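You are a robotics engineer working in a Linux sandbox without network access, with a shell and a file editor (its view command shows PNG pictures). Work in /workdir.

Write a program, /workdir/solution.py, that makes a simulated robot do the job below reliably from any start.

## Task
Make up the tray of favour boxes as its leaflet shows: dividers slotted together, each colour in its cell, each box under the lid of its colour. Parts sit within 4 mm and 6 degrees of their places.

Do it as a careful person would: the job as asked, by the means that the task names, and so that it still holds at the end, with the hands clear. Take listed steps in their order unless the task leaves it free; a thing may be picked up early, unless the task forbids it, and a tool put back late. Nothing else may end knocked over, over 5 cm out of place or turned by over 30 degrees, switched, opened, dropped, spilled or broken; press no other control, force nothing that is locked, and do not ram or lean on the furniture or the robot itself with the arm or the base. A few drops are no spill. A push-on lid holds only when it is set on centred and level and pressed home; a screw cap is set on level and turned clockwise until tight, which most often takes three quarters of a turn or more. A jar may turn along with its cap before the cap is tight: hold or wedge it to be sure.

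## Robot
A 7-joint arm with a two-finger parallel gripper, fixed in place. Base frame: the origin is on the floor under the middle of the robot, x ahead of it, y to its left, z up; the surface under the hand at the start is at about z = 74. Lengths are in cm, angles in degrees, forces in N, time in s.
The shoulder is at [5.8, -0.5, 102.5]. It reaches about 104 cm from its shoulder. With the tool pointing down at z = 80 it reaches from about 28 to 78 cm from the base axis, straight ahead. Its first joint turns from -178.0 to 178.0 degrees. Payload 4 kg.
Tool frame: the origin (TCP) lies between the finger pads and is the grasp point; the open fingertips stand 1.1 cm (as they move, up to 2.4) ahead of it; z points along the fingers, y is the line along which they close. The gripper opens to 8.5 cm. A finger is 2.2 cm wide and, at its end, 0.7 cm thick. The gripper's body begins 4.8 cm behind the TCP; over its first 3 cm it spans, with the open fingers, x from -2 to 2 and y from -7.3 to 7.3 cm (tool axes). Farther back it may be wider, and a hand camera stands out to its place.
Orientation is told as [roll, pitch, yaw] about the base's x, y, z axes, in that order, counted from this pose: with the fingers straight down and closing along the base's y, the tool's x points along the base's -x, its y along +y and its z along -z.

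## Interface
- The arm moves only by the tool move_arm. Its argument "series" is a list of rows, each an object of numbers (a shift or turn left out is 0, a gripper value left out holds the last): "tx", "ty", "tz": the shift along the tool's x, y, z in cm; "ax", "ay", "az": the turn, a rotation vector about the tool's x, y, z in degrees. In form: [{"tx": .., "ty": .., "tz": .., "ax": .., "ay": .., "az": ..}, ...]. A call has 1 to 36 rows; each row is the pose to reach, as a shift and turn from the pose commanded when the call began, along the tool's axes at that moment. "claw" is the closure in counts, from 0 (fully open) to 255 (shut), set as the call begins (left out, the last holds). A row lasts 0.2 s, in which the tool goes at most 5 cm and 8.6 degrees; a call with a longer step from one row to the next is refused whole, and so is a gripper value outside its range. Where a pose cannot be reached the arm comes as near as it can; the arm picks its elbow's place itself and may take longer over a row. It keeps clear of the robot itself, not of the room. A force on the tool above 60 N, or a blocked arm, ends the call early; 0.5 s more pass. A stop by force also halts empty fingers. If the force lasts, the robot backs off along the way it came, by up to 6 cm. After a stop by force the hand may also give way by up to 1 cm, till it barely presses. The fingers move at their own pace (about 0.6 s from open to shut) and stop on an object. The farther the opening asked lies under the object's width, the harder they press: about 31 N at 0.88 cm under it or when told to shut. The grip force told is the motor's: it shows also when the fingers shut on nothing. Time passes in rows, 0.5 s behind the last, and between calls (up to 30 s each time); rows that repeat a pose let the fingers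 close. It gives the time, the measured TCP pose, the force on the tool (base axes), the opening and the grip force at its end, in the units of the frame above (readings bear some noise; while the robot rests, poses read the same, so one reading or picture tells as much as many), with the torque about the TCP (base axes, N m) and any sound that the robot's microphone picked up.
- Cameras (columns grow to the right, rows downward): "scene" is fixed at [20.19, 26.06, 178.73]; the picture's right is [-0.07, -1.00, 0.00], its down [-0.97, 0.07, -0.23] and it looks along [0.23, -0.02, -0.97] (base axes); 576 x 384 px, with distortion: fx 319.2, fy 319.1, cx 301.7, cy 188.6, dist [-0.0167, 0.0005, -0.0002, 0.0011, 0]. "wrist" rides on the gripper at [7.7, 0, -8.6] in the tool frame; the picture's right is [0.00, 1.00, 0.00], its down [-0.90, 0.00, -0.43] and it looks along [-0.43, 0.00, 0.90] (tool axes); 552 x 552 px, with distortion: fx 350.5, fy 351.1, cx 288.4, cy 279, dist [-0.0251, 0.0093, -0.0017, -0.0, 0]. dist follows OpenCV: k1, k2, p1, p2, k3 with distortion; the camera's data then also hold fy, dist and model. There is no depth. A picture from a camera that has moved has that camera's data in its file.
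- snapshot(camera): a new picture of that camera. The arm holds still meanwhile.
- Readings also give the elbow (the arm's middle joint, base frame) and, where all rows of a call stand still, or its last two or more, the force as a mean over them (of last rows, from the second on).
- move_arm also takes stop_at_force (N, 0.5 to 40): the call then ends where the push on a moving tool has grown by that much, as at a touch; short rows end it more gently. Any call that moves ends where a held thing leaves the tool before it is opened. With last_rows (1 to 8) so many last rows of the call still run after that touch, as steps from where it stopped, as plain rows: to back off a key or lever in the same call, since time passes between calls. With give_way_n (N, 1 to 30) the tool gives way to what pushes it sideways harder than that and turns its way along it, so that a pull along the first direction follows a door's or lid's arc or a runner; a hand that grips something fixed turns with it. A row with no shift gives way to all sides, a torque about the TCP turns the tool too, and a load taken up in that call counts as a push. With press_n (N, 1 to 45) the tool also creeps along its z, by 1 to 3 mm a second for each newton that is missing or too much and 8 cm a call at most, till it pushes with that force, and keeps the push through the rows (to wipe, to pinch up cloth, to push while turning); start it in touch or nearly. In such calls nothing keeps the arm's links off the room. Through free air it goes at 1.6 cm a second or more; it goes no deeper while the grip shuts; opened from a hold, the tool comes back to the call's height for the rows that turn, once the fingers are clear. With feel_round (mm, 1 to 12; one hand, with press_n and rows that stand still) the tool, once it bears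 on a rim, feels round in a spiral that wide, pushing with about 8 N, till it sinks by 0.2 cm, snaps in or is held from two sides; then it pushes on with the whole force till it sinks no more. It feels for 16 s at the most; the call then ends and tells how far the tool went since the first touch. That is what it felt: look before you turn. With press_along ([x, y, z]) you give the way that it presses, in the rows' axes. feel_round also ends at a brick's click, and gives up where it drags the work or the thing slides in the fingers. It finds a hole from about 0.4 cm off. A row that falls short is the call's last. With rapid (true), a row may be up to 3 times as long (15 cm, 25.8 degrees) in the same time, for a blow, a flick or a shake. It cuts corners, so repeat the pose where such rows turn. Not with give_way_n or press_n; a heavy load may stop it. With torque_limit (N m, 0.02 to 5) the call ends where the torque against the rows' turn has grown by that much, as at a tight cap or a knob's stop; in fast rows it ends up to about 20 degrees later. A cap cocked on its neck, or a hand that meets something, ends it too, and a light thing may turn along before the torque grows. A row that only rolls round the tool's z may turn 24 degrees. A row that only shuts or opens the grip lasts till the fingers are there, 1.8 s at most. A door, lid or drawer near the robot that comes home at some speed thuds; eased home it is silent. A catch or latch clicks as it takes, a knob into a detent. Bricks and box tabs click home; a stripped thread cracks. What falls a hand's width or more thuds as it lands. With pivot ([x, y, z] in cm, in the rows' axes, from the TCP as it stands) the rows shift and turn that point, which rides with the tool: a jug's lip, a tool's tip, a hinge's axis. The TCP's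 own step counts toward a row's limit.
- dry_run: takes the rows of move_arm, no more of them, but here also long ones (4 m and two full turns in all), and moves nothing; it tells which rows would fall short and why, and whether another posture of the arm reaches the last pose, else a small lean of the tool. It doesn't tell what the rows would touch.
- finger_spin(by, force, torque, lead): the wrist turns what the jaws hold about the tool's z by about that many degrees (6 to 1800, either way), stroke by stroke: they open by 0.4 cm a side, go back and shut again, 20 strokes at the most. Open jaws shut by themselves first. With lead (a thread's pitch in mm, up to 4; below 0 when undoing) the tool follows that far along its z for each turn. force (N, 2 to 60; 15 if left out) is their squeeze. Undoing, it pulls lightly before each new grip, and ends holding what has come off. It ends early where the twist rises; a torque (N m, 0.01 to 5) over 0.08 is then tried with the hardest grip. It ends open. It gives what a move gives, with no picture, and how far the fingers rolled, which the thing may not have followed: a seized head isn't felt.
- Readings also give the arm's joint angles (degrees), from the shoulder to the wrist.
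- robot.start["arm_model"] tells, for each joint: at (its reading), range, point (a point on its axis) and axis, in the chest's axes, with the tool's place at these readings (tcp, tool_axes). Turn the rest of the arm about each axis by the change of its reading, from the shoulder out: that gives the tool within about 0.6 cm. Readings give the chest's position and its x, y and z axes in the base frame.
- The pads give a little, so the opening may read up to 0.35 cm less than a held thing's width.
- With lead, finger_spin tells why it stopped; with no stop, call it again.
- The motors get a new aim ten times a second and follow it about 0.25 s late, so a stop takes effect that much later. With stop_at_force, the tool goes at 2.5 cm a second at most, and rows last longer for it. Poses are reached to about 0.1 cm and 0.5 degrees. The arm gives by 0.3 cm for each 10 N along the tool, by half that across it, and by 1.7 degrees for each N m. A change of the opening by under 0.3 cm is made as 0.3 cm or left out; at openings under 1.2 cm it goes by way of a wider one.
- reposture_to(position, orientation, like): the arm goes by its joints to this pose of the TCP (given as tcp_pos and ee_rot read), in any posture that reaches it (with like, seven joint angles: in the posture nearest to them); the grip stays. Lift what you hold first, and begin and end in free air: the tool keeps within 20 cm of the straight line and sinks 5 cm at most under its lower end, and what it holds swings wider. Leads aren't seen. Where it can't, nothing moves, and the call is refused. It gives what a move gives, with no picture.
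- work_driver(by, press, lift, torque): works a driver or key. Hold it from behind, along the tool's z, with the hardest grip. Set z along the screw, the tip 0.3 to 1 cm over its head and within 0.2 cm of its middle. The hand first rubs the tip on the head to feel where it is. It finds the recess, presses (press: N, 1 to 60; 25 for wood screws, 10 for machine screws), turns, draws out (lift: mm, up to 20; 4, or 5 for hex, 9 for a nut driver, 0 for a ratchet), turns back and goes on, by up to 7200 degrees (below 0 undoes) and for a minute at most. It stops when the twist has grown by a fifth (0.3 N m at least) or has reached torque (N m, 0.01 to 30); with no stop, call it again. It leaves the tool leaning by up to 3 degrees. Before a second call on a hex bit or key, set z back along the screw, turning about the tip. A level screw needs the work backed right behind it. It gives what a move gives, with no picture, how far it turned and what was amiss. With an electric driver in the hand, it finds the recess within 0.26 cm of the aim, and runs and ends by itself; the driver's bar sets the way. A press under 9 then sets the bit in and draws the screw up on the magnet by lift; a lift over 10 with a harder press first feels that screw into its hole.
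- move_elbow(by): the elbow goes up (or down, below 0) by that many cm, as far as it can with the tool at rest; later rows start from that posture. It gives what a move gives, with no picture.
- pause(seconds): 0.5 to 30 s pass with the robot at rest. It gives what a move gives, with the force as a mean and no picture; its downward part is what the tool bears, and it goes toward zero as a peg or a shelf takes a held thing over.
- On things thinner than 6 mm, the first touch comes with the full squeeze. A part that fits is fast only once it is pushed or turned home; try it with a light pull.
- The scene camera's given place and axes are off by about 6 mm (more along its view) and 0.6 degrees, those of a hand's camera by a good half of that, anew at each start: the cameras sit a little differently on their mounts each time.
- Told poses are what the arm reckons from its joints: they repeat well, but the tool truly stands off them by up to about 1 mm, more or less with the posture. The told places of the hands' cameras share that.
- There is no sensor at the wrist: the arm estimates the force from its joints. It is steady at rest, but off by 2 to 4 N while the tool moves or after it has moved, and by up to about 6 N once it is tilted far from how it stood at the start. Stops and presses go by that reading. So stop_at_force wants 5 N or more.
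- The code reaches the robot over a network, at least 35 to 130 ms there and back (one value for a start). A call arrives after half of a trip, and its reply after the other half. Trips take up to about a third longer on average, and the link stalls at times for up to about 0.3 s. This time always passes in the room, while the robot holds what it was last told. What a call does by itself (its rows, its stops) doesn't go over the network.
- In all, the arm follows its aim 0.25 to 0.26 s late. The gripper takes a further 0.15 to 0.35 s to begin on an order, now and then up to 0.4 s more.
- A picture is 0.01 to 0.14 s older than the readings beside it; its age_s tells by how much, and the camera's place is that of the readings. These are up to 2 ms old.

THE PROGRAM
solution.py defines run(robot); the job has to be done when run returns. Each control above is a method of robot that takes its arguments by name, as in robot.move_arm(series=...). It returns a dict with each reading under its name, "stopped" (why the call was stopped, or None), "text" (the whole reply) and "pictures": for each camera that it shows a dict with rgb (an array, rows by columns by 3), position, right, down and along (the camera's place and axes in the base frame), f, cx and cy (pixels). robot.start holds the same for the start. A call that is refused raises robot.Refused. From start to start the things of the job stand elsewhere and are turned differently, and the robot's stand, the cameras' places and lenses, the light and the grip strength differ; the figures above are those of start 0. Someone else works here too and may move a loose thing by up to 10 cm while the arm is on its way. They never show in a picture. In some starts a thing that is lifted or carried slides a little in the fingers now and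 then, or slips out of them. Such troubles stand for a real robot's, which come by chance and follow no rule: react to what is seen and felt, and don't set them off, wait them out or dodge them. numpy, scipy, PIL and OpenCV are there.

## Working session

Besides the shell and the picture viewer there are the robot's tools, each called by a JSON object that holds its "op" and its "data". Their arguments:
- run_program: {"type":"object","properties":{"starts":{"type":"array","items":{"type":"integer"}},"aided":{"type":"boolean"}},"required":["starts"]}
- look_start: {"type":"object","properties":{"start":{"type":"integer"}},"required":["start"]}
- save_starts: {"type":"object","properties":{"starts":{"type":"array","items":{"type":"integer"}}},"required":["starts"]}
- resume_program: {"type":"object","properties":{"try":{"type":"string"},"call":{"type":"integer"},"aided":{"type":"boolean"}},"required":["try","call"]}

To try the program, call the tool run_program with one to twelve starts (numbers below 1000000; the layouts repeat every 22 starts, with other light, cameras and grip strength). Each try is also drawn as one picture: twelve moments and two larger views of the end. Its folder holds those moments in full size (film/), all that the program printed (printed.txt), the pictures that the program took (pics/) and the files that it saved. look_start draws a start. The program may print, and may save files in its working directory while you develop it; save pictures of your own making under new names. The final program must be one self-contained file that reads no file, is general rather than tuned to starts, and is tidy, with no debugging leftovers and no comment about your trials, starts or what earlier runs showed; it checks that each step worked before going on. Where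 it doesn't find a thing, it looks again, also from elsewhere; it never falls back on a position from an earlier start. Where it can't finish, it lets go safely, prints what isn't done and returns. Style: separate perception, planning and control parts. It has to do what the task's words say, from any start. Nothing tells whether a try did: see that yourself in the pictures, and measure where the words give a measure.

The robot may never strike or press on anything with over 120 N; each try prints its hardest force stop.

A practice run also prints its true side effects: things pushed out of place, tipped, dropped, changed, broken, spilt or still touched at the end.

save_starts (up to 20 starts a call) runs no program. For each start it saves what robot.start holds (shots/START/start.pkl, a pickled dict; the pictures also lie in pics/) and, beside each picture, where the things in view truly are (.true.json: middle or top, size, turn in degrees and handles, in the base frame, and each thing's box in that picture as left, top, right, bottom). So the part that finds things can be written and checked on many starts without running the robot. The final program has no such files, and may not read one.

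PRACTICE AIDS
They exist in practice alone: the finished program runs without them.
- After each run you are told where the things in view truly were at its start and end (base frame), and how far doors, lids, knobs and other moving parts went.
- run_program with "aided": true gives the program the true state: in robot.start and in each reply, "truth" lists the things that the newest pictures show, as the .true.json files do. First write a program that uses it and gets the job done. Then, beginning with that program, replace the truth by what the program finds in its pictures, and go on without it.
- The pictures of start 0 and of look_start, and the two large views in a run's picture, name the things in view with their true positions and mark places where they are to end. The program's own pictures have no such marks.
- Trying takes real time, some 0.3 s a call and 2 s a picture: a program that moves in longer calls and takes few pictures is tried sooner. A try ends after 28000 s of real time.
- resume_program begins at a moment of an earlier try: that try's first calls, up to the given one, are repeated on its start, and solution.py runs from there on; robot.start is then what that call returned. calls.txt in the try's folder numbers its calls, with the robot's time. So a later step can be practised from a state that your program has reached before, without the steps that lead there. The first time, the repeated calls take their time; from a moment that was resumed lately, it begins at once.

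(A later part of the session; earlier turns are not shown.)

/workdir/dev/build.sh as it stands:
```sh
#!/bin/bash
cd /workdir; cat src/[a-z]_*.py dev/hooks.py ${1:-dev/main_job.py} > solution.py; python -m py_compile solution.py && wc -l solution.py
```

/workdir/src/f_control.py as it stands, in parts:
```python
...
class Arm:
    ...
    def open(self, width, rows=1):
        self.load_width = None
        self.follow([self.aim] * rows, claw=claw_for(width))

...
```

View /workdir/tmp/m1.png

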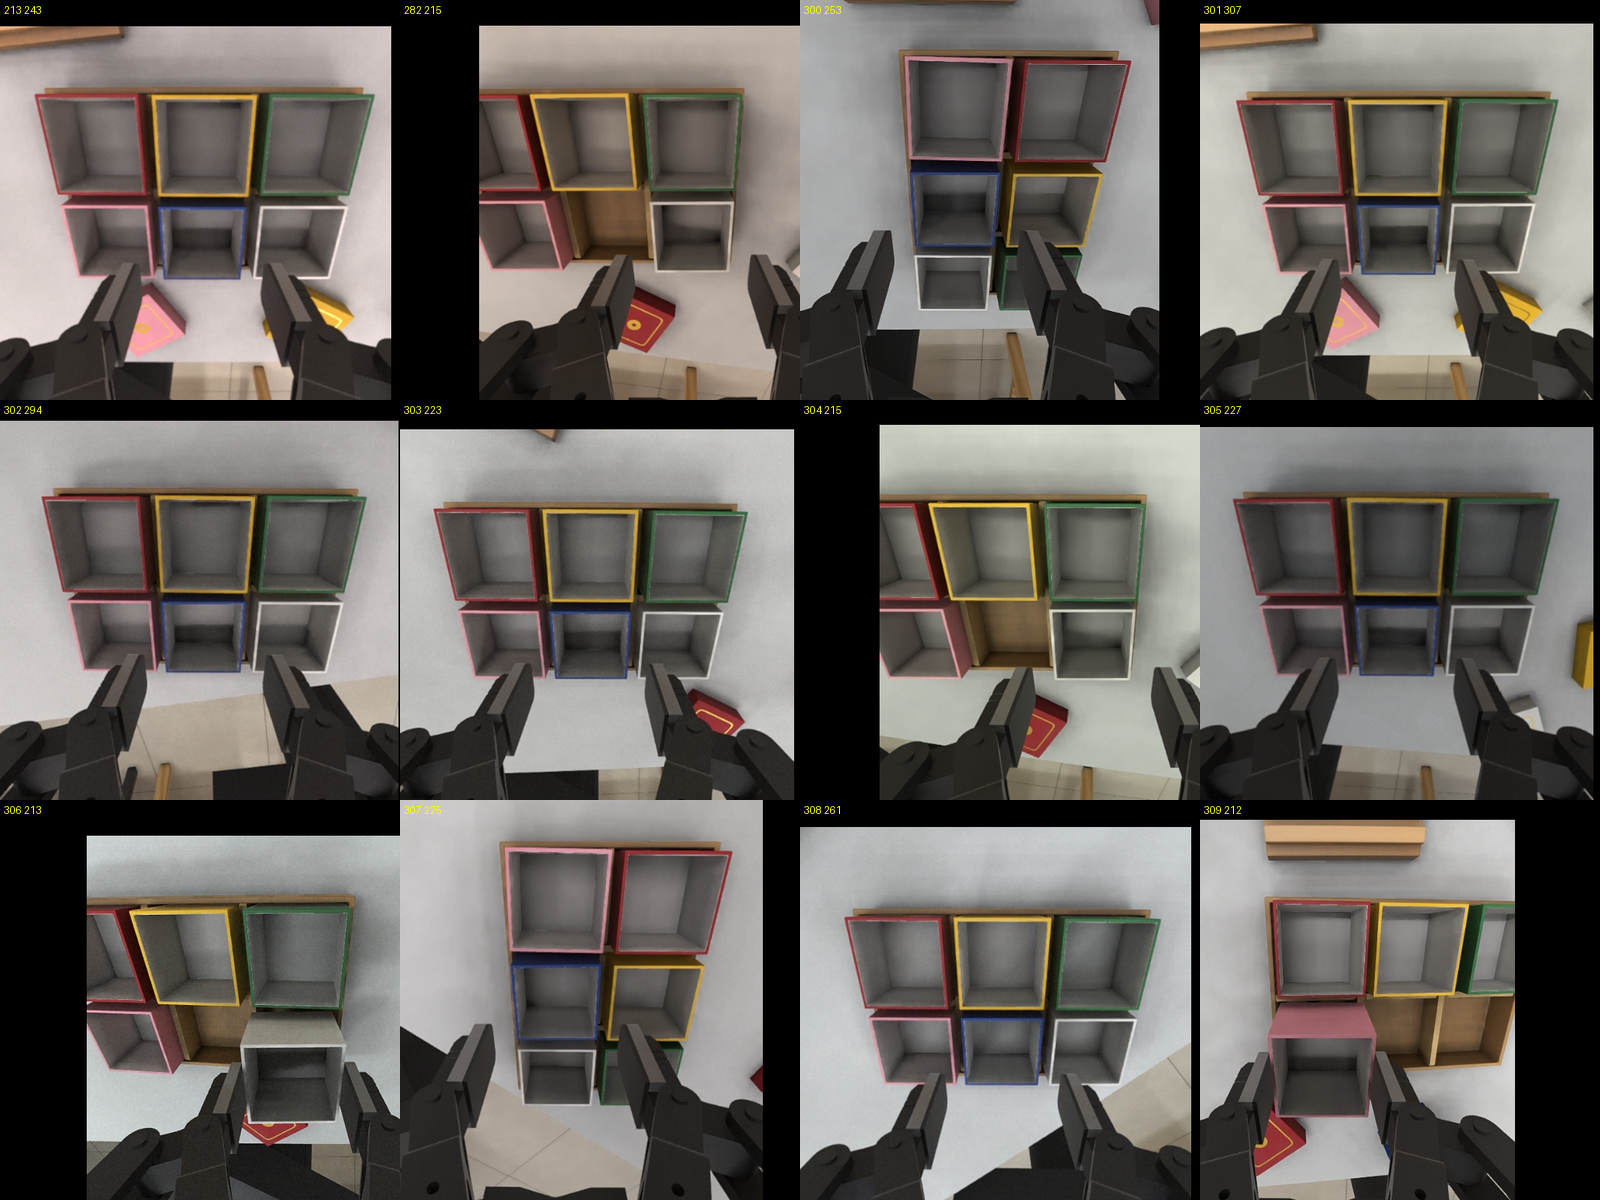

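View /workdir/runs/032_start302/pics/000_scene.png

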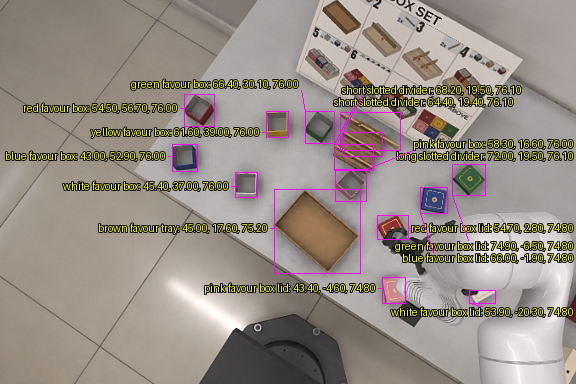

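{"op": "run_program", "data": {"starts": [310,311,312,313,314,315,316,317,318,319,320,321]}}

```text
start 310: the program ran to its end; ended at 581 s after 338 calls; force stops 0; side effects: none; picture: runs/033_start310/film.png
truly, at the start (base frame, cm): brown favour tray middle [47.9, 19.9, 75.2], turned 38.0 degrees; long slotted divider middle [66.4, 32.5, 76.1], turned -39.0 degrees; short slotted divider middle [61.6, 26.5, 76.1], turned -39.0 degrees; short slotted divider middle [64.0, 29.5, 76.1], turned -39.0 degrees; red favour box middle [35.1, 40.5, 76.0], turned -39.0 degrees; red favour box lid middle [56.2, 9.6, 74.8], turned 81.0 degrees; yellow favour box middle [25.4, 41.4, 76.0], turned -17.0 degrees; yellow favour box lid middle [84.5, 9.9, 74.8], turned -47.0 degrees; green favour box middle [72.5, 16.8, 76.0], turned -129.0 degrees; green favour box lid middle [73.6, -17.1, 74.8], turned -147.0 degrees; pink favour box middle [51.0, 51.2, 76.0], turned 130.0 degrees; pink favour box lid middle [64.2, 0.0, 74.8], turned 119.0 degrees; blue favour box middle [29.0, 24.9, 76.0], turned -27.0 degrees; blue favour box lid middle [68.8, 9.1, 74.8], turned -123.0 degrees; white favour box middle [44.6, 38.5, 76.0], turned 57.0 degrees; white favour box lid middle [73.8, -4.9, 74.8], turned -166.0 degrees
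truly, at the end (base frame, cm): brown favour tray middle [48.7, 21.1, 75.2], turned 37.0 degrees; short slotted divider middle [46.6, 19.5, 75.4], turned -53.0 degrees; red favour box lid middle [54.7, 22.2, 77.7], turned 127.0 degrees; yellow favour box lid middle [50.5, 18.9, 77.7], turned -53.0 degrees; green favour box lid middle [46.1, 15.7, 77.7], turned -53.0 degrees; pink favour box lid middle [51.5, 26.6, 77.7], turned 37.0 degrees; blue favour box lid middle [47.2, 23.3, 77.7], turned -52.0 degrees; white favour box lid middle [43.0, 20.0, 77.7], turned -142.0 degrees; divider rack middle [64.4, 30.0, 74.7], turned -38.0 degrees; favour tray leaflet middle [84.3, 42.6, 87.3], turned -49.0 degrees
The tray is made up.

start 311: the program ran to its end; ended at 533 s after 321 calls; force stops 0; side effects: none; picture: runs/033_start311/film.png
truly, at the start (base frame, cm): brown favour tray middle [38.5, 31.6, 75.2], turned 40.0 degrees; long slotted divider middle [52.3, 47.8, 76.1], turned -51.0 degrees; short slotted divider middle [46.4, 43.0, 76.1], turned -51.0 degrees; short slotted divider middle [49.4, 45.4, 76.1], turned -51.0 degrees; red favour box middle [18.5, 44.8, 76.0], turned 138.0 degrees; red favour box lid middle [44.6, 14.3, 74.8], turned 72.0 degrees; yellow favour box middle [22.4, 34.2, 76.0], turned -110.0 degrees; yellow favour box lid middle [63.2, 3.9, 74.8], turned 121.0 degrees; green favour box middle [35.0, 55.6, 76.0], turned 77.0 degrees; green favour box lid middle [54.6, 12.3, 74.8], turned -42.0 degrees; pink favour box middle [30.0, 64.4, 76.0], turned 158.0 degrees; pink favour box lid middle [73.0, 30.9, 74.8], turned -158.0 degrees; blue favour box middle [9.9, 52.7, 76.0], turned 177.0 degrees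; blue favour box lid middle [49.6, 24.8, 74.8], turned -32.0 degrees; white favour box middle [31.4, 46.2, 76.0], turned -76.0 degrees; white favour box lid middle [59.5, 19.3, 74.8], turned 69.0 degrees
truly, at the end (base frame, cm): brown favour tray middle [37.9, 31.3, 75.2], turned 40.0 degrees; short slotted divider middle [35.8, 29.5, 75.4], turned -51.0 degrees; red favour box lid middle [32.0, 29.9, 77.7], turned 130.0 degrees; yellow favour box lid middle [36.2, 33.4, 77.7], turned 130.0 degrees; green favour box lid middle [40.3, 36.9, 77.7], turned -50.0 degrees; pink favour box lid middle [35.4, 25.8, 77.7], turned -51.0 degrees; blue favour box lid middle [39.6, 29.2, 77.7], turned -50.0 degrees; white favour box lid middle [43.8, 32.8, 77.7], turned 130.0 degrees; divider rack middle [49.4, 45.4, 74.7], turned -51.0 degrees; favour tray leaflet middle [61.7, 59.2, 87.3], turned -46.0 degrees
The tray is made up.

start 312: the program ran to its end; ended at 596 s after 349 calls; force stops 0; side effects: none; picture: runs/033_start312/film.png
truly, at the start (base frame, cm): brown favour tray middle [49.9, 25.4, 75.2], turned -135.0 degrees; long slotted divider middle [68.4, 43.3, 76.1], turned -47.0 degrees; short slotted divider middle [62.8, 38.1, 76.1], turned -47.0 degrees; short slotted divider middle [65.6, 40.7, 76.1], turned -47.0 degrees; red favour box middle [28.0, 39.6, 76.0], turned 47.0 degrees; red favour box lid middle [74.5, 10.8, 74.8], turned -119.0 degrees; yellow favour box middle [32.4, 31.6, 76.0], turned -55.0 degrees; yellow favour box lid middle [89.8, 16.9, 74.8], turned -126.0 degrees; green favour box middle [36.4, 57.7, 76.0], turned 33.0 degrees; green favour box lid middle [69.3, -4.8, 74.8], turned 26.0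 degrees; pink favour box middle [53.0, 48.9, 76.0], turned -146.0 degrees; pink favour box lid middle [63.9, 20.3, 74.8], turned 136.0 degrees; blue favour box middle [49.4, 39.6, 76.0], turned 157.0 degrees; blue favour box lid middle [59.2, 10.7, 74.8], turned 75.0 degrees; white favour box middle [43.0, 51.9, 76.0], turned 44.0 degrees; white favour box lid middle [87.9, 2.6, 74.8], turned -64.0 degrees
truly, at the end (base frame, cm): brown favour tray middle [50.3, 25.7, 75.2], turned -135.0 degrees; short slotted divider middle [48.5, 23.8, 75.4], turned -45.0 degrees; red favour box lid middle [56.1, 27.6, 77.7], turned -45.0 degrees; yellow favour box lid middle [52.3, 23.7, 77.7], turned -135.0 degrees; green favour box lid middle [48.5, 19.9, 77.7], turned 45.0 degrees; pink favour box lid middle [52.3, 31.3, 77.7], turned 46.0 degrees; blue favour box lid middle [48.5, 27.6, 77.7], turned 136.0 degrees; white favour box lid middle [44.6, 23.6, 77.7], turned -45.0 degrees; divider rack middle [65.5, 40.7, 74.7], turned -47.0 degrees; favour tray leaflet middle [75.1, 58.5, 87.3], turned -52.0 degrees
The tray is made up.

start 313: the program ran to its end; ended at 855 s after 467 calls; force stops 0; side effects: none; picture: runs/033_start313/film.png
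truly, at the start (base frame, cm): brown favour tray middle [50.3, 15.1, 75.2], turned -84.0 degrees; long slotted divider middle [67.0, 29.3, 76.1], turned -58.0 degrees; short slotted divider middle [60.5, 25.3, 76.1], turned -58.0 degrees; short slotted divider middle [63.8, 27.3, 76.1], turned -58.0 degrees; red favour box middle [57.4, 41.1, 76.0], turned 71.0 degrees; red favour box lid middle [63.0, -3.8, 74.8], turned 14.0 degrees; yellow favour box middle [26.7, 41.5, 76.0], turned -153.0 degrees; yellow favour box lid middle [88.2, 8.3, 74.8], turned 105.0 degrees; green favour box middle [36.3, 50.8, 76.0], turned -113.0 degrees; green favour box lid middle [77.2, 17.5, 74.8], turned -100.0 degrees; pink favour box middle [52.6, 48.4, 76.0], turned 93.0 degrees; pink favour box lid middle [66.4, 7.9, 74.8], turned -153.0 degrees; blue favour box middle [33.1, 31.6, 76.0], turned 79.0 degrees; blue favour box lid middle [80.0, 0.9, 74.8], turned 35.0 degrees; white favour box middle [44.5, 33.5, 76.0], turned 74.0 degrees; white favour box lid middle [74.5, -7.6, 74.8], turned 123.0 degrees
truly, at the end (base frame, cm): brown favour tray middle [50.0, 15.6, 75.2], turned -84.0 degrees; short slotted divider middle [49.8, 18.4, 75.4], turned 5.0 degrees; red favour box lid middle [52.3, 21.3, 77.7], turned 6.0 degrees; yellow favour box lid middle [52.8, 15.9, 77.7], turned -174.0 degrees; green favour box middle [53.3, 10.6, 76.3], turned -84.0 degrees; green favour box lid middle [53.4, 10.6, 77.7], turned 6.0 degrees; pink favour box lid middle [46.8, 20.7, 77.7], turned -175.0 degrees; blue favour box lid middle [47.3, 15.4, 77.7], turned 5.0 degrees; white favour box middle [48.1, 10.0, 76.3], turned 6.0 degrees; white favour box lid middle [48.1,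 10.0, 77.7], turned 96.0 degrees; divider rack middle [63.7, 27.3, 74.7], turned -58.0 degrees
The tray is made up.

start 314: the program ran to its end; ended at 816 s after 428 calls; force stops 0; side effects: none; picture: runs/033_start314/film.png
truly, at the start (base frame, cm): brown favour tray middle [50.6, 30.8, 75.2], turned -44.0 degrees; long slotted divider middle [65.7, 42.5, 76.1], turned -51.0 degrees; short slotted divider middle [59.8, 37.8, 76.1], turned -51.0 degrees; short slotted divider middle [62.8, 40.1, 76.1], turned -51.0 degrees; red favour box middle [46.8, 63.5, 76.0], turned 129.0 degrees; red favour box lid middle [61.1, 15.4, 74.8], turned -135.0 degrees; yellow favour box middle [36.8, 40.4, 76.0], turned -45.0 degrees; yellow favour box lid middle [79.7, 15.0, 74.8], turned 162.0 degrees; green favour box middle [37.3, 29.1, 76.0], turned -3.0 degrees; green favour box lid middle [67.8, 7.0, 74.8], turned -143.0 degrees; pink favour box middle [35.2, 52.4, 76.0], turned -146.0 degrees; pink favour box lid middle [42.7, 21.2, 74.8], turned -67.0 degrees; blue favour box middle [26.4, 40.3, 76.0], turned -15.0 degrees; blue favour box lid middle [67.9, 29.0, 74.8], turned 46.0 degrees; white favour box middle [52.5, 45.2, 76.0], turned -84.0 degrees; white favour box lid middle [47.8, 13.1, 74.8], turned -75.0 degrees
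truly, at the end (base frame, cm): brown favour tray middle [50.4, 30.6, 75.2], turned -45.0 degrees; long slotted divider middle [50.5, 30.7, 75.4], turned -44.0 degrees; red favour box lid middle [48.5, 36.4, 77.7], turned -135.0 degrees; yellow favour box lid middle [52.3, 32.7, 77.7], turned 136.0 degrees; green favour box lid middle [56.3, 28.7, 77.7], turned -135.0 degrees; pink favour box lid middle [44.7, 32.6, 77.7], turned -46.0 degrees; blue favour box middle [48.6, 28.7, 76.3], turned -44.0 degrees; blue favour box lid middle [48.6, 28.7, 77.7], turned -44.0 degrees; white favour box lid middle [52.4, 24.9, 77.7], turned -45.0 degrees; divider rack middle [62.7, 40.1, 74.7], turned -52.0 degrees; favour tray leaflet middle [73.6, 61.5, 87.3], turned -43.0 degrees
The tray is made up.

start 315: the program ran to its end; ended at 602 s after 360 calls; force stops 0; side effects: none; picture: runs/033_start315/film.png
truly, at the start (base frame, cm): brown favour tray middle [37.9, 46.5, 75.2], turned 121.0 degrees; long slotted divider middle [61.9, 41.0, 76.1], turned -47.0 degrees; short slotted divider middle [56.3, 35.8, 76.1], turned -47.0 degrees; short slotted divider middle [59.1, 38.4, 76.1], turned -47.0 degrees; red favour box middle [48.3, 31.5, 76.0], turned 112.0 degrees; red favour box lid middle [55.0, 8.5, 74.8], turned 67.0 degrees; yellow favour box middle [38.4, 27.8, 76.0], turned 54.0 degrees; yellow favour box lid middle [76.2, 23.7, 74.8], turned -59.0 degrees; green favour box middle [30.5, 60.0, 76.0], turned 18.0 degrees; green favour box lid middle [49.6, 20.7, 74.8], turned 163.0 degrees; pink favour box middle [46.5, 55.3, 76.0], turned -119.0 degrees; pink favour box lid middle [72.1, 32.9, 74.8], turned 34.0 degrees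; blue favour box middle [25.5, 40.3, 76.0], turned 130.0 degrees; blue favour box lid middle [73.4, 11.9, 74.8], turned 107.0 degrees; white favour box middle [21.1, 53.3, 76.0], turned -7.0 degrees; white favour box lid middle [61.5, 22.8, 74.8], turned -100.0 degrees
truly, at the end (base frame, cm): brown favour tray middle [38.1, 46.9, 75.2], turned 121.0 degrees; long slotted divider middle [38.1, 46.9, 75.4], turned 121.0 degrees; short slotted divider middle [36.7, 49.3, 75.4], turned 31.0 degrees; red favour box lid middle [37.7, 53.0, 77.7], turned 121.0 degrees; yellow favour box lid middle [40.5, 48.3, 77.7], turned 31.0 degrees; green favour box lid middle [43.3, 43.6, 77.7], turned -59.0 degrees; pink favour box middle [33.1, 50.1, 76.3], turned -149.0 degrees; pink favour box lid middle [33.1, 50.2, 77.7], turned 31.0 degrees; blue favour box lid middle [35.8, 45.5, 77.7], turned 121.0 degrees; white favour box middle [38.7, 40.8, 76.3], turned -59.0 degrees; white favour box lid middle [38.7, 40.8, 77.7], turned -59.0 degrees; divider rack middle [59.1, 38.4, 74.7], turned -47.0 degrees; favour tray leaflet middle [76.5, 57.3, 87.3], turned -38.0 degrees
The tray is made up.

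start 316: the program ran to its end; ended at 581 s after 336 calls; force stops 0; side effects: none; picture: runs/033_start316/film.png
truly, at the start (base frame, cm): brown favour tray middle [49.0, 22.3, 75.2], turned -53.0 degrees; long slotted divider middle [63.9, 38.5, 76.1], turned -62.0 degrees; short slotted divider middle [57.2, 34.9, 76.1], turned -62.0 degrees; short slotted divider middle [60.6, 36.7, 76.1], turned -62.0 degrees; red favour box middle [37.9, 39.8, 76.0], turned -30.0 degrees; red favour box lid middle [77.4, 1.4, 74.8], turned 5.0 degrees; yellow favour box middle [29.4, 59.4, 76.0], turned 91.0 degrees; yellow favour box lid middle [43.9, 10.6, 74.8], turned 20.0 degrees; green favour box middle [34.3, 31.7, 76.0], turned -172.0 degrees; green favour box lid middle [67.7, -4.4, 74.8], turned 36.0 degrees; pink favour box middle [42.4, 54.6, 76.0], turned 51.0 degrees; pink favour box lid middle [89.2, 22.0, 74.8], turned -179.0 degrees; blue favour box middle [24.2, 40.8, 76.0], turned 30.0 degrees; blue favour box lid middle [58.7, 10.0, 74.8], turned -173.0 degrees; white favour box middle [33.2, 51.7, 76.0], turned 43.0 degrees; white favour box lid middle [68.5, 23.4, 74.8], turned 40.0 degrees
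truly, at the end (base frame, cm): brown favour tray middle [48.7, 22.3, 75.2], turned -53.0 degrees; long slotted divider middle [48.7, 22.3, 75.4], turned 127.0 degrees; short slotted divider middle [47.1, 24.5, 75.4], turned -143.0 degrees; red favour box lid middle [47.5, 28.2, 77.7], turned 37.0 degrees; yellow favour box lid middle [50.9, 24.0, 77.7], turned -53.0 degrees; green favour box lid middle [54.2, 19.5, 77.7], turned -53.0 degrees; pink favour box lid middle [43.2, 24.9, 77.7], turned -142.0 degrees; blue favour box middle [46.7, 20.7, 76.3], turned 37.0 degrees; blue favour box lid middle [46.7, 20.6, 77.7], turned -143.0 degrees; white favour box lid middle [49.9, 16.3, 77.7], turned 37.0 degrees; divider rack middle [60.5, 36.6, 74.7], turned -62.0 degrees; favour tray leaflet middle [64.7, 61.1, 87.3], turned -38.0 degrees
The tray is made up.

start 317: the program ran to its end; ended at 687 s after 388 calls; force stops 0; side effects: none; picture: runs/033_start317/film.png
truly, at the start (base frame, cm): brown favour tray middle [48.9, 8.6, 75.2], turned 140.0 degrees; long slotted divider middle [64.4, 33.3, 76.1], turned -31.0 degrees; short slotted divider middle [60.5, 26.8, 76.1], turned -31.0 degrees; short slotted divider middle [62.4, 30.1, 76.1], turned -31.0 degrees; red favour box middle [39.1, 35.1, 76.0], turned 150.0 degrees; red favour box lid middle [84.5, 16.5, 74.8], turned 40.0 degrees; yellow favour box middle [48.9, 27.6, 76.0], turned -21.0 degrees; yellow favour box lid middle [72.4, -12.8, 74.8], turned 142.0 degrees; green favour box middle [31.7, 31.6, 76.0], turned -115.0 degrees; green favour box lid middle [76.9, 22.4, 74.8], turned 2.0 degrees; pink favour box middle [44.0, 46.3, 76.0], turned -37.0 degrees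; pink favour box lid middle [63.3, 16.2, 74.8], turned -46.0 degrees; blue favour box middle [24.9, 38.9, 76.0], turned 84.0 degrees; blue favour box lid middle [70.6, 10.7, 74.8], turned 172.0 degrees; white favour box middle [55.2, 20.0, 76.0], turned -66.0 degrees; white favour box lid middle [73.3, 0.3, 74.8], turned -12.0 degrees
truly, at the end (base frame, cm): brown favour tray middle [48.7, 8.9, 75.2], turned 140.0 degrees; long slotted divider middle [48.8, 9.0, 75.4], turned -40.0 degrees; short slotted divider middle [50.8, 7.2, 75.4], turned 50.0 degrees; red favour box lid middle [46.3, 14.6, 77.7], turned 50.0 degrees; yellow favour box lid middle [50.4, 11.1, 77.7], turned 140.0 degrees; green favour box lid middle [54.7, 7.4, 77.7], turned -40.0 degrees; pink favour box lid middle [42.9, 10.4, 77.7], turned -40.0 degrees; blue favour box lid middle [47.0, 6.9, 77.7], turned -130.0 degrees; white favour box lid middle [51.2, 3.4, 77.7], turned -40.0 degrees; divider rack middle [62.4, 30.0, 74.7], turned -31.0 degrees
The tray is made up.

start 318: the program ran to its end; ended at 711 s after 376 calls; force stops 0; side effects: none; picture: runs/033_start318/film.png
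truly, at the start (base frame, cm): brown favour tray middle [39.6, 26.8, 75.2], turned 105.0 degrees; long slotted divider middle [64.6, 39.8, 76.1], turned -30.0 degrees; short slotted divider middle [60.8, 33.2, 76.1], turned -30.0 degrees; short slotted divider middle [62.7, 36.5, 76.1], turned -30.0 degrees; red favour box middle [29.8, 48.6, 76.0], turned -38.0 degrees; red favour box lid middle [48.0, 11.2, 74.8], turned 178.0 degrees; yellow favour box middle [26.2, 38.2, 76.0], turned 52.0 degrees; yellow favour box lid middle [69.2, 17.2, 74.8], turned -90.0 degrees; green favour box middle [38.2, 46.2, 76.0], turned 115.0 degrees; green favour box lid middle [59.6, 10.3, 74.8], turned -34.0 degrees; pink favour box middle [46.3, 56.4, 76.0], turned -112.0 degrees; pink favour box lid middle [66.7, 1.0, 74.8], turned -166.0 degrees; blue favour box middle [23.1, 53.8, 76.0], turned 127.0 degrees; blue favour box lid middle [77.0, 26.0, 74.8], turned -30.0 degrees; white favour box middle [51.3, 40.4, 76.0], turned -4.0 degrees; white favour box lid middle [53.8, 4.1, 74.8], turned 156.0 degrees
truly, at the end (base frame, cm): brown favour tray middle [39.3, 27.3, 75.2], turned 105.0 degrees; short slotted divider middle [38.7, 29.9, 75.4], turned 15.0 degrees; red favour box lid middle [40.7, 33.2, 77.7], turned -166.0 degrees; yellow favour box lid middle [42.0, 28.0, 77.7], turned 15.0 degrees; green favour box lid middle [43.4, 22.7, 77.7], turned 15.0 degrees; pink favour box lid middle [35.4, 31.9, 77.7], turned 104.0 degrees; blue favour box lid middle [36.8, 26.7, 77.7], turned -75.0 degrees; white favour box lid middle [38.1, 21.4, 77.7], turned -165.0 degrees; divider rack middle [62.7, 36.5, 74.7], turned -30.0 degrees; favour tray leaflet middle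 [69.9, 58.0, 87.3], turned -40.0 degrees
The tray is made up.

start 319: the program ran to its end; ended at 604 s after 352 calls; force stops 0; side effects: none; picture: runs/033_start319/film.png
truly, at the start (base frame, cm): brown favour tray middle [40.3, 33.6, 75.2], turned 118.0 degrees; long slotted divider middle [55.1, 48.7, 76.1], turned -56.0 degrees; short slotted divider middle [48.7, 44.4, 76.1], turned -56.0 degrees; short slotted divider middle [51.9, 46.5, 76.1], turned -56.0 degrees; red favour box middle [12.9, 57.6, 76.0], turned 165.0 degrees; red favour box lid middle [54.2, 20.7, 74.8], turned 178.0 degrees; yellow favour box middle [28.0, 28.8, 76.0], turned 49.0 degrees; yellow favour box lid middle [73.8, 24.2, 74.8], turned -24.0 degrees; green favour box middle [26.8, 52.2, 76.0], turned 156.0 degrees; green favour box lid middle [60.5, 0.8, 74.8], turned -39.0 degrees; pink favour box middle [35.0, 67.3, 76.0], turned -176.0 degrees; pink favour box lid middle [65.2, 18.0, 74.8], turned -156.0 degrees; blue favour box middle [20.0, 36.9, 76.0], turned 63.0 degrees; blue favour box lid middle [60.1, 26.2, 74.8], turned -47.0 degrees; white favour box middle [37.5, 52.2, 76.0], turned 62.0 degrees; white favour box lid middle [66.3, 34.7, 74.8], turned -159.0 degrees
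truly, at the end (base frame, cm): brown favour tray middle [40.1, 33.7, 75.2], turned 118.0 degrees; short slotted divider middle [38.7, 36.1, 75.4], turned -152.0 degrees; red favour box lid middle [39.9, 39.7, 77.7], turned -151.0 degrees; yellow favour box lid middle [42.4, 35.0, 77.7], turned 118.0 degrees; green favour box lid middle [45.1, 30.2, 77.7], turned 118.0 degrees; pink favour box lid middle [35.1, 37.2, 77.7], turned -153.0 degrees; blue favour box lid middle [37.7, 32.5, 77.7], turned -62.0 degrees; white favour box lid middle [40.3, 27.6, 77.7], turned -152.0 degrees; divider rack middle [51.9, 46.6, 74.7], turned -56.0 degrees; favour tray leaflet middle [63.2, 63.1, 87.3], turned -43.0 degrees
The tray is made up.

start 320: the program ran to its end; ended at 572 s after 342 calls; force stops 0; side effects: none; picture: runs/033_start320/film.png
truly, at the start (base frame, cm): brown favour tray middle [41.3, 35.1, 75.2], turned -42.0 degrees; long slotted divider middle [52.6, 49.4, 76.1], turned -54.0 degrees; short slotted divider middle [46.5, 44.9, 76.1], turned -54.0 degrees; short slotted divider middle [49.5, 47.2, 76.1], turned -54.0 degrees; red favour box middle [31.4, 47.4, 76.0], turned 167.0 degrees; red favour box lid middle [36.7, 21.3, 74.8], turned 108.0 degrees; yellow favour box middle [22.5, 43.3, 76.0], turned 2.0 degrees; yellow favour box lid middle [76.7, 29.7, 74.8], turned 50.0 degrees; green favour box middle [38.8, 54.1, 76.0], turned 73.0 degrees; green favour box lid middle [56.4, 22.6, 74.8], turned -83.0 degrees; pink favour box middle [10.5, 47.9, 76.0], turned 130.0 degrees; pink favour box lid middle [69.8, 16.4, 74.8], turned 82.0 degrees; blue favour box middle [26.9, 56.7, 76.0], turned -74.0 degrees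; blue favour box lid middle [62.2, 31.2, 74.8], turned -118.0 degrees; white favour box middle [23.3, 64.6, 76.0], turned 108.0 degrees; white favour box lid middle [27.5, 30.6, 74.8], turned 32.0 degrees
truly, at the end (base frame, cm): brown favour tray middle [41.6, 35.4, 75.2], turned -43.0 degrees; short slotted divider middle [39.7, 37.3, 75.4], turned -132.0 degrees; red favour box lid middle [39.6, 41.1, 77.7], turned 138.0 degrees; yellow favour box lid middle [43.7, 37.4, 77.7], turned -43.0 degrees; green favour box lid middle [47.6, 33.7, 77.7], turned -133.0 degrees; pink favour box lid middle [36.0, 37.1, 77.7], turned 138.0 degrees; blue favour box lid middle [40.0, 33.4, 77.7], turned -133.0 degrees; white favour box lid middle [44.0, 29.8, 77.7], turned 47.0 degrees; divider rack middle [49.6, 47.2, 74.7], turned -54.0 degrees; favour tray leaflet middle [67.6, 58.6, 87.3], turned -40.0 degrees
The tray is made up.

start 321: the program ran to its end; ended at 1383 s after 687 calls; force stops 0; side effects: none; picture: runs/033_start321/film.png
truly, at the start (base frame, cm): brown favour tray middle [44.5, 29.7, 75.2], turned -45.0 degrees; long slotted divider middle [60.5, 45.3, 76.1], turned -55.0 degrees; short slotted divider middle [54.3, 41.0, 76.1], turned -55.0 degrees; short slotted divider middle [57.4, 43.1, 76.1], turned -55.0 degrees; red favour box middle [30.6, 39.7, 76.0], turned 52.0 degrees; red favour box lid middle [25.2, 31.8, 74.8], turned 42.0 degrees; yellow favour box middle [42.0, 56.3, 76.0], turned -141.0 degrees; yellow favour box lid middle [78.6, 14.9, 74.8], turned 64.0 degrees; green favour box middle [64.2, 16.2, 76.0], turned 9.0 degrees; green favour box lid middle [48.4, 11.4, 74.8], turned -56.0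 degrees; pink favour box middle [20.6, 41.6, 76.0], turned 167.0 degrees; pink favour box lid middle [66.9, 30.6, 74.8], turned 10.0 degrees; blue favour box middle [34.9, 48.2, 76.0], turned 46.0 degrees; blue favour box lid middle [71.6, 7.3, 74.8], turned 15.0 degrees; white favour box middle [40.2, 18.1, 76.0], turned -120.0 degrees; white favour box lid middle [61.0, 1.0, 74.8], turned -74.0 degrees
truly, at the end (base frame, cm): brown favour tray middle [60.0, 27.3, 76.1], turned 139.0 degrees; long slotted divider middle [40.6, 33.2, 75.1], turned 90.0 degrees; short slotted divider middle [55.8, 29.1, 76.4], turned -132.0 degrees; short slotted divider middle [54.9, 17.7, 75.1], turned 90.0 degrees; red favour box middle [30.5, 39.5, 76.0], turned 50.0 degrees; red favour box lid middle [25.2, 31.8, 74.8], turned 42.0 degrees; yellow favour box middle [42.0, 56.3, 76.0], turned -141.0 degrees; yellow favour box lid middle [78.6, 14.9, 74.8], turned 64.0 degrees; green favour box middle [64.6, 15.6, 76.0], turned 13.0 degrees; green favour box lid middle [48.4, 11.4, 74.8], turned -56.0 degrees; pink favour box middle [20.6, 41.6, 76.0], turned 167.0 degrees; pink favour box lid middle [68.1, 31.5, 74.8], turned 12.0 degrees; blue favour box middle [34.9, 48.2, 76.0], turned 46.0 degrees; blue favour box lid middle [71.6, 7.3, 74.8], turned 15.0 degrees; white favour box middle [40.3, 18.0, 76.0], turned -120.0 degrees; white favour box lid middle [61.0, 1.0, 74.8], turned -74.0 degrees
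Stopped: the long divider does not go into its place. Not in place: long divider, second short divider, red box, yellow box, green box, pink box, white box, blue box, red lid, yellow lid, green lid, pink lid, blue lid, white lid.
```

```bash
cd /workdir; grep -c . runs/031_start301/calls.txt; cut -d' ' -f4- runs/031_start*/calls.txt | sort | uniq -c | sort -rn | head; ls runs/031_start301
```

```text
423
   3333 move_arm
    994 snapshot
      2 reposture_to
calls.txt
film
film.png
pics
printed.txt
solution.py
```

View /workdir/runs/033_start321/film.png

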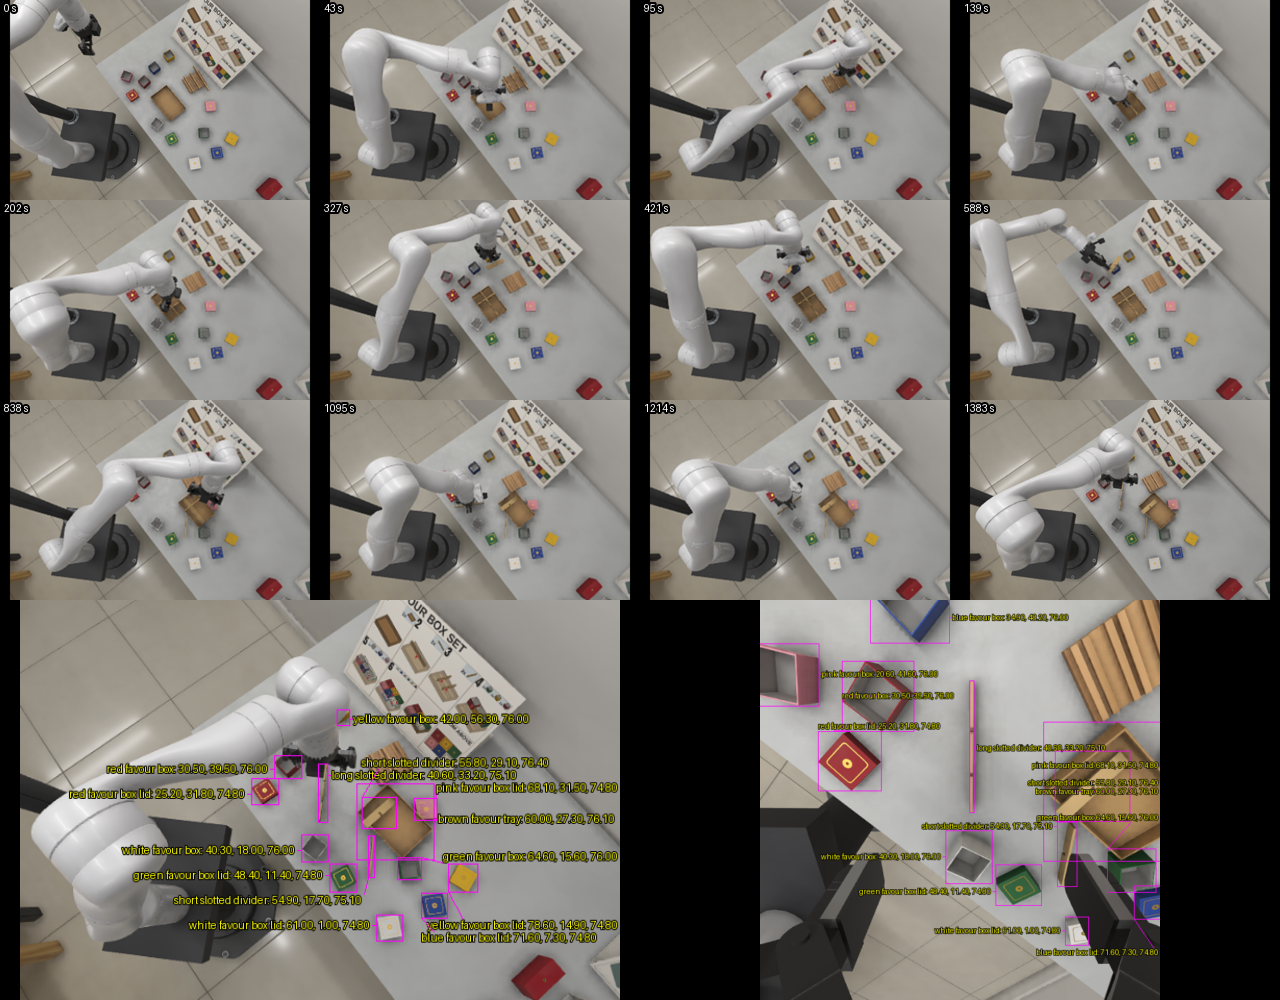

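```bash
cd /workdir && ls runs/033_start321/pics | grep wrist.png | tr '\n' ' ' | sed 's/_wrist.png//g'; cat dev/show.py; cat dev/span.sh; cat dev/resume.py
```

```text
000 004 006 009 011 014 016 019 022 027 030 032 035 038 047 052 062 066 073 078 087 090 097 102 111 116 118 120 123 127 135 141 143 145 147 151 163 165 167 169 173 182 192 202 204 206 208 212 221 224 226 228 232 236 238 240 243 246 251 253 255 257 261 271 273 276 278 281 290 299 306 308 310 315 324 326 328 330 335 341 343 345 349 362 364 366 368 372 374 381 383 385 387 390 396 398 400 403 412 415 417 420 422 424 435 438 440 442 444 453 462 467 469 471 473 477 487 496 503 513 520 524 531 543 551 556 562 572 583 585 588 590 593 601 606 611 622 631 636 643 654 663 666 673 684 692 697 702 714 722 725 730 exec(open('/workdir/dev/lib.py').read())
def load(run):
    C,S=pickle.load(open(glob.glob(f'/workdir/runs/{run}/log.pkl')[0],'rb')); return C,S
def view_at(C,S,k,mount=None):
    base=S[0].get('base',0) if S else 0
    r=C[k-1-base][2]; prev=[c[2] for c in C[:k-base] if 'tcp_pos' in c[2]][-1]
    return mkview(prev,r['pictures']['wrist'],S[0]['mount'] if S else np.zeros(6)),prev,r
if __name__=='__main__':
    C,S=load(sys.argv[1]); ims=[]
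    for k in map(int,sys.argv[3:]):
        v,prev,r=view_at(C,S,k)
        im=np.ascontiguousarray(r['pictures']['wrist']['rgb'][...,::-1]); cv2.putText(im,str(k),(5,25),0,.8,(0,0,255),2); ims.append(im)
        if os.environ.get('T'): print(k,[(t['name'],t['centre'],t['yaw'],t['tilt']) for t in r.get('truth') or [] if os.environ['T'] in t['name']])
    sheet(ims,int(sys.argv[2]))
#!/bin/bash
awk -v a=$2 -v b=$3 '{n=substr($1,2,length($1)-2)+0; if(n>=a&&n<=b) print}' /workdir/runs/$1/notes.txt | grep -vE "${4:-XXXX}" | sed -E 's/ +/ /g; s/np.float64//g; s/array//g' | cut -c1-${W:-135}
import pickle,sys,base64,subprocess
run,call=sys.argv[1],int(sys.argv[2]); extra=sys.argv[3] if len(sys.argv)>3 else 'None'
C,S=pickle.load(open(f'/workdir/runs/{run}/log.pkl','rb'))
s=[s for s in S if s['call']<=call][-1]; print('resume at call',s['call'],'lost',list(s['lost']),'carried',s['carried'])
open('/workdir/dev/main_resume.py','w').write(f'''
def run(robot):
    global BASE
    import base64
    BASE = {s['call']}
    dev_run(robot, None, pickle.loads(base64.b64decode({base64.b64encode(pickle.dumps(s))!r})), {extra})
''')
subprocess.run(['/workdir/dev/build.sh','dev/main_resume.py'])
```

```bash
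cd /workdir && cat > tmp/sheet.py <<'EOF'
import sys
from PIL import Image,ImageDraw
d,W,S=sys.argv[1],int(sys.argv[2]),int(sys.argv[3]); ks=sys.argv[4:]
M=Image.new('RGB',(S*W,S*((len(ks)+W-1)//W)))
for i,k in enumerate(ks):
    t=Image.open(f'runs/{d}/pics/{int(k):03d}_wrist.png').resize((S,S),Image.LANCZOS); ImageDraw.Draw(t).text((4,4),k,fill='red',font_size=20); M.paste(t,(S*(i%W),S*(i//W)))
M.save('tmp/m1.png')
EOF
python tmp/sheet.py 033_start321 5 320 38 47 52 62 66 73 78 87 90 97 102 111 116 118 120 123 127 135 141 143
```

```text
(no output)
```

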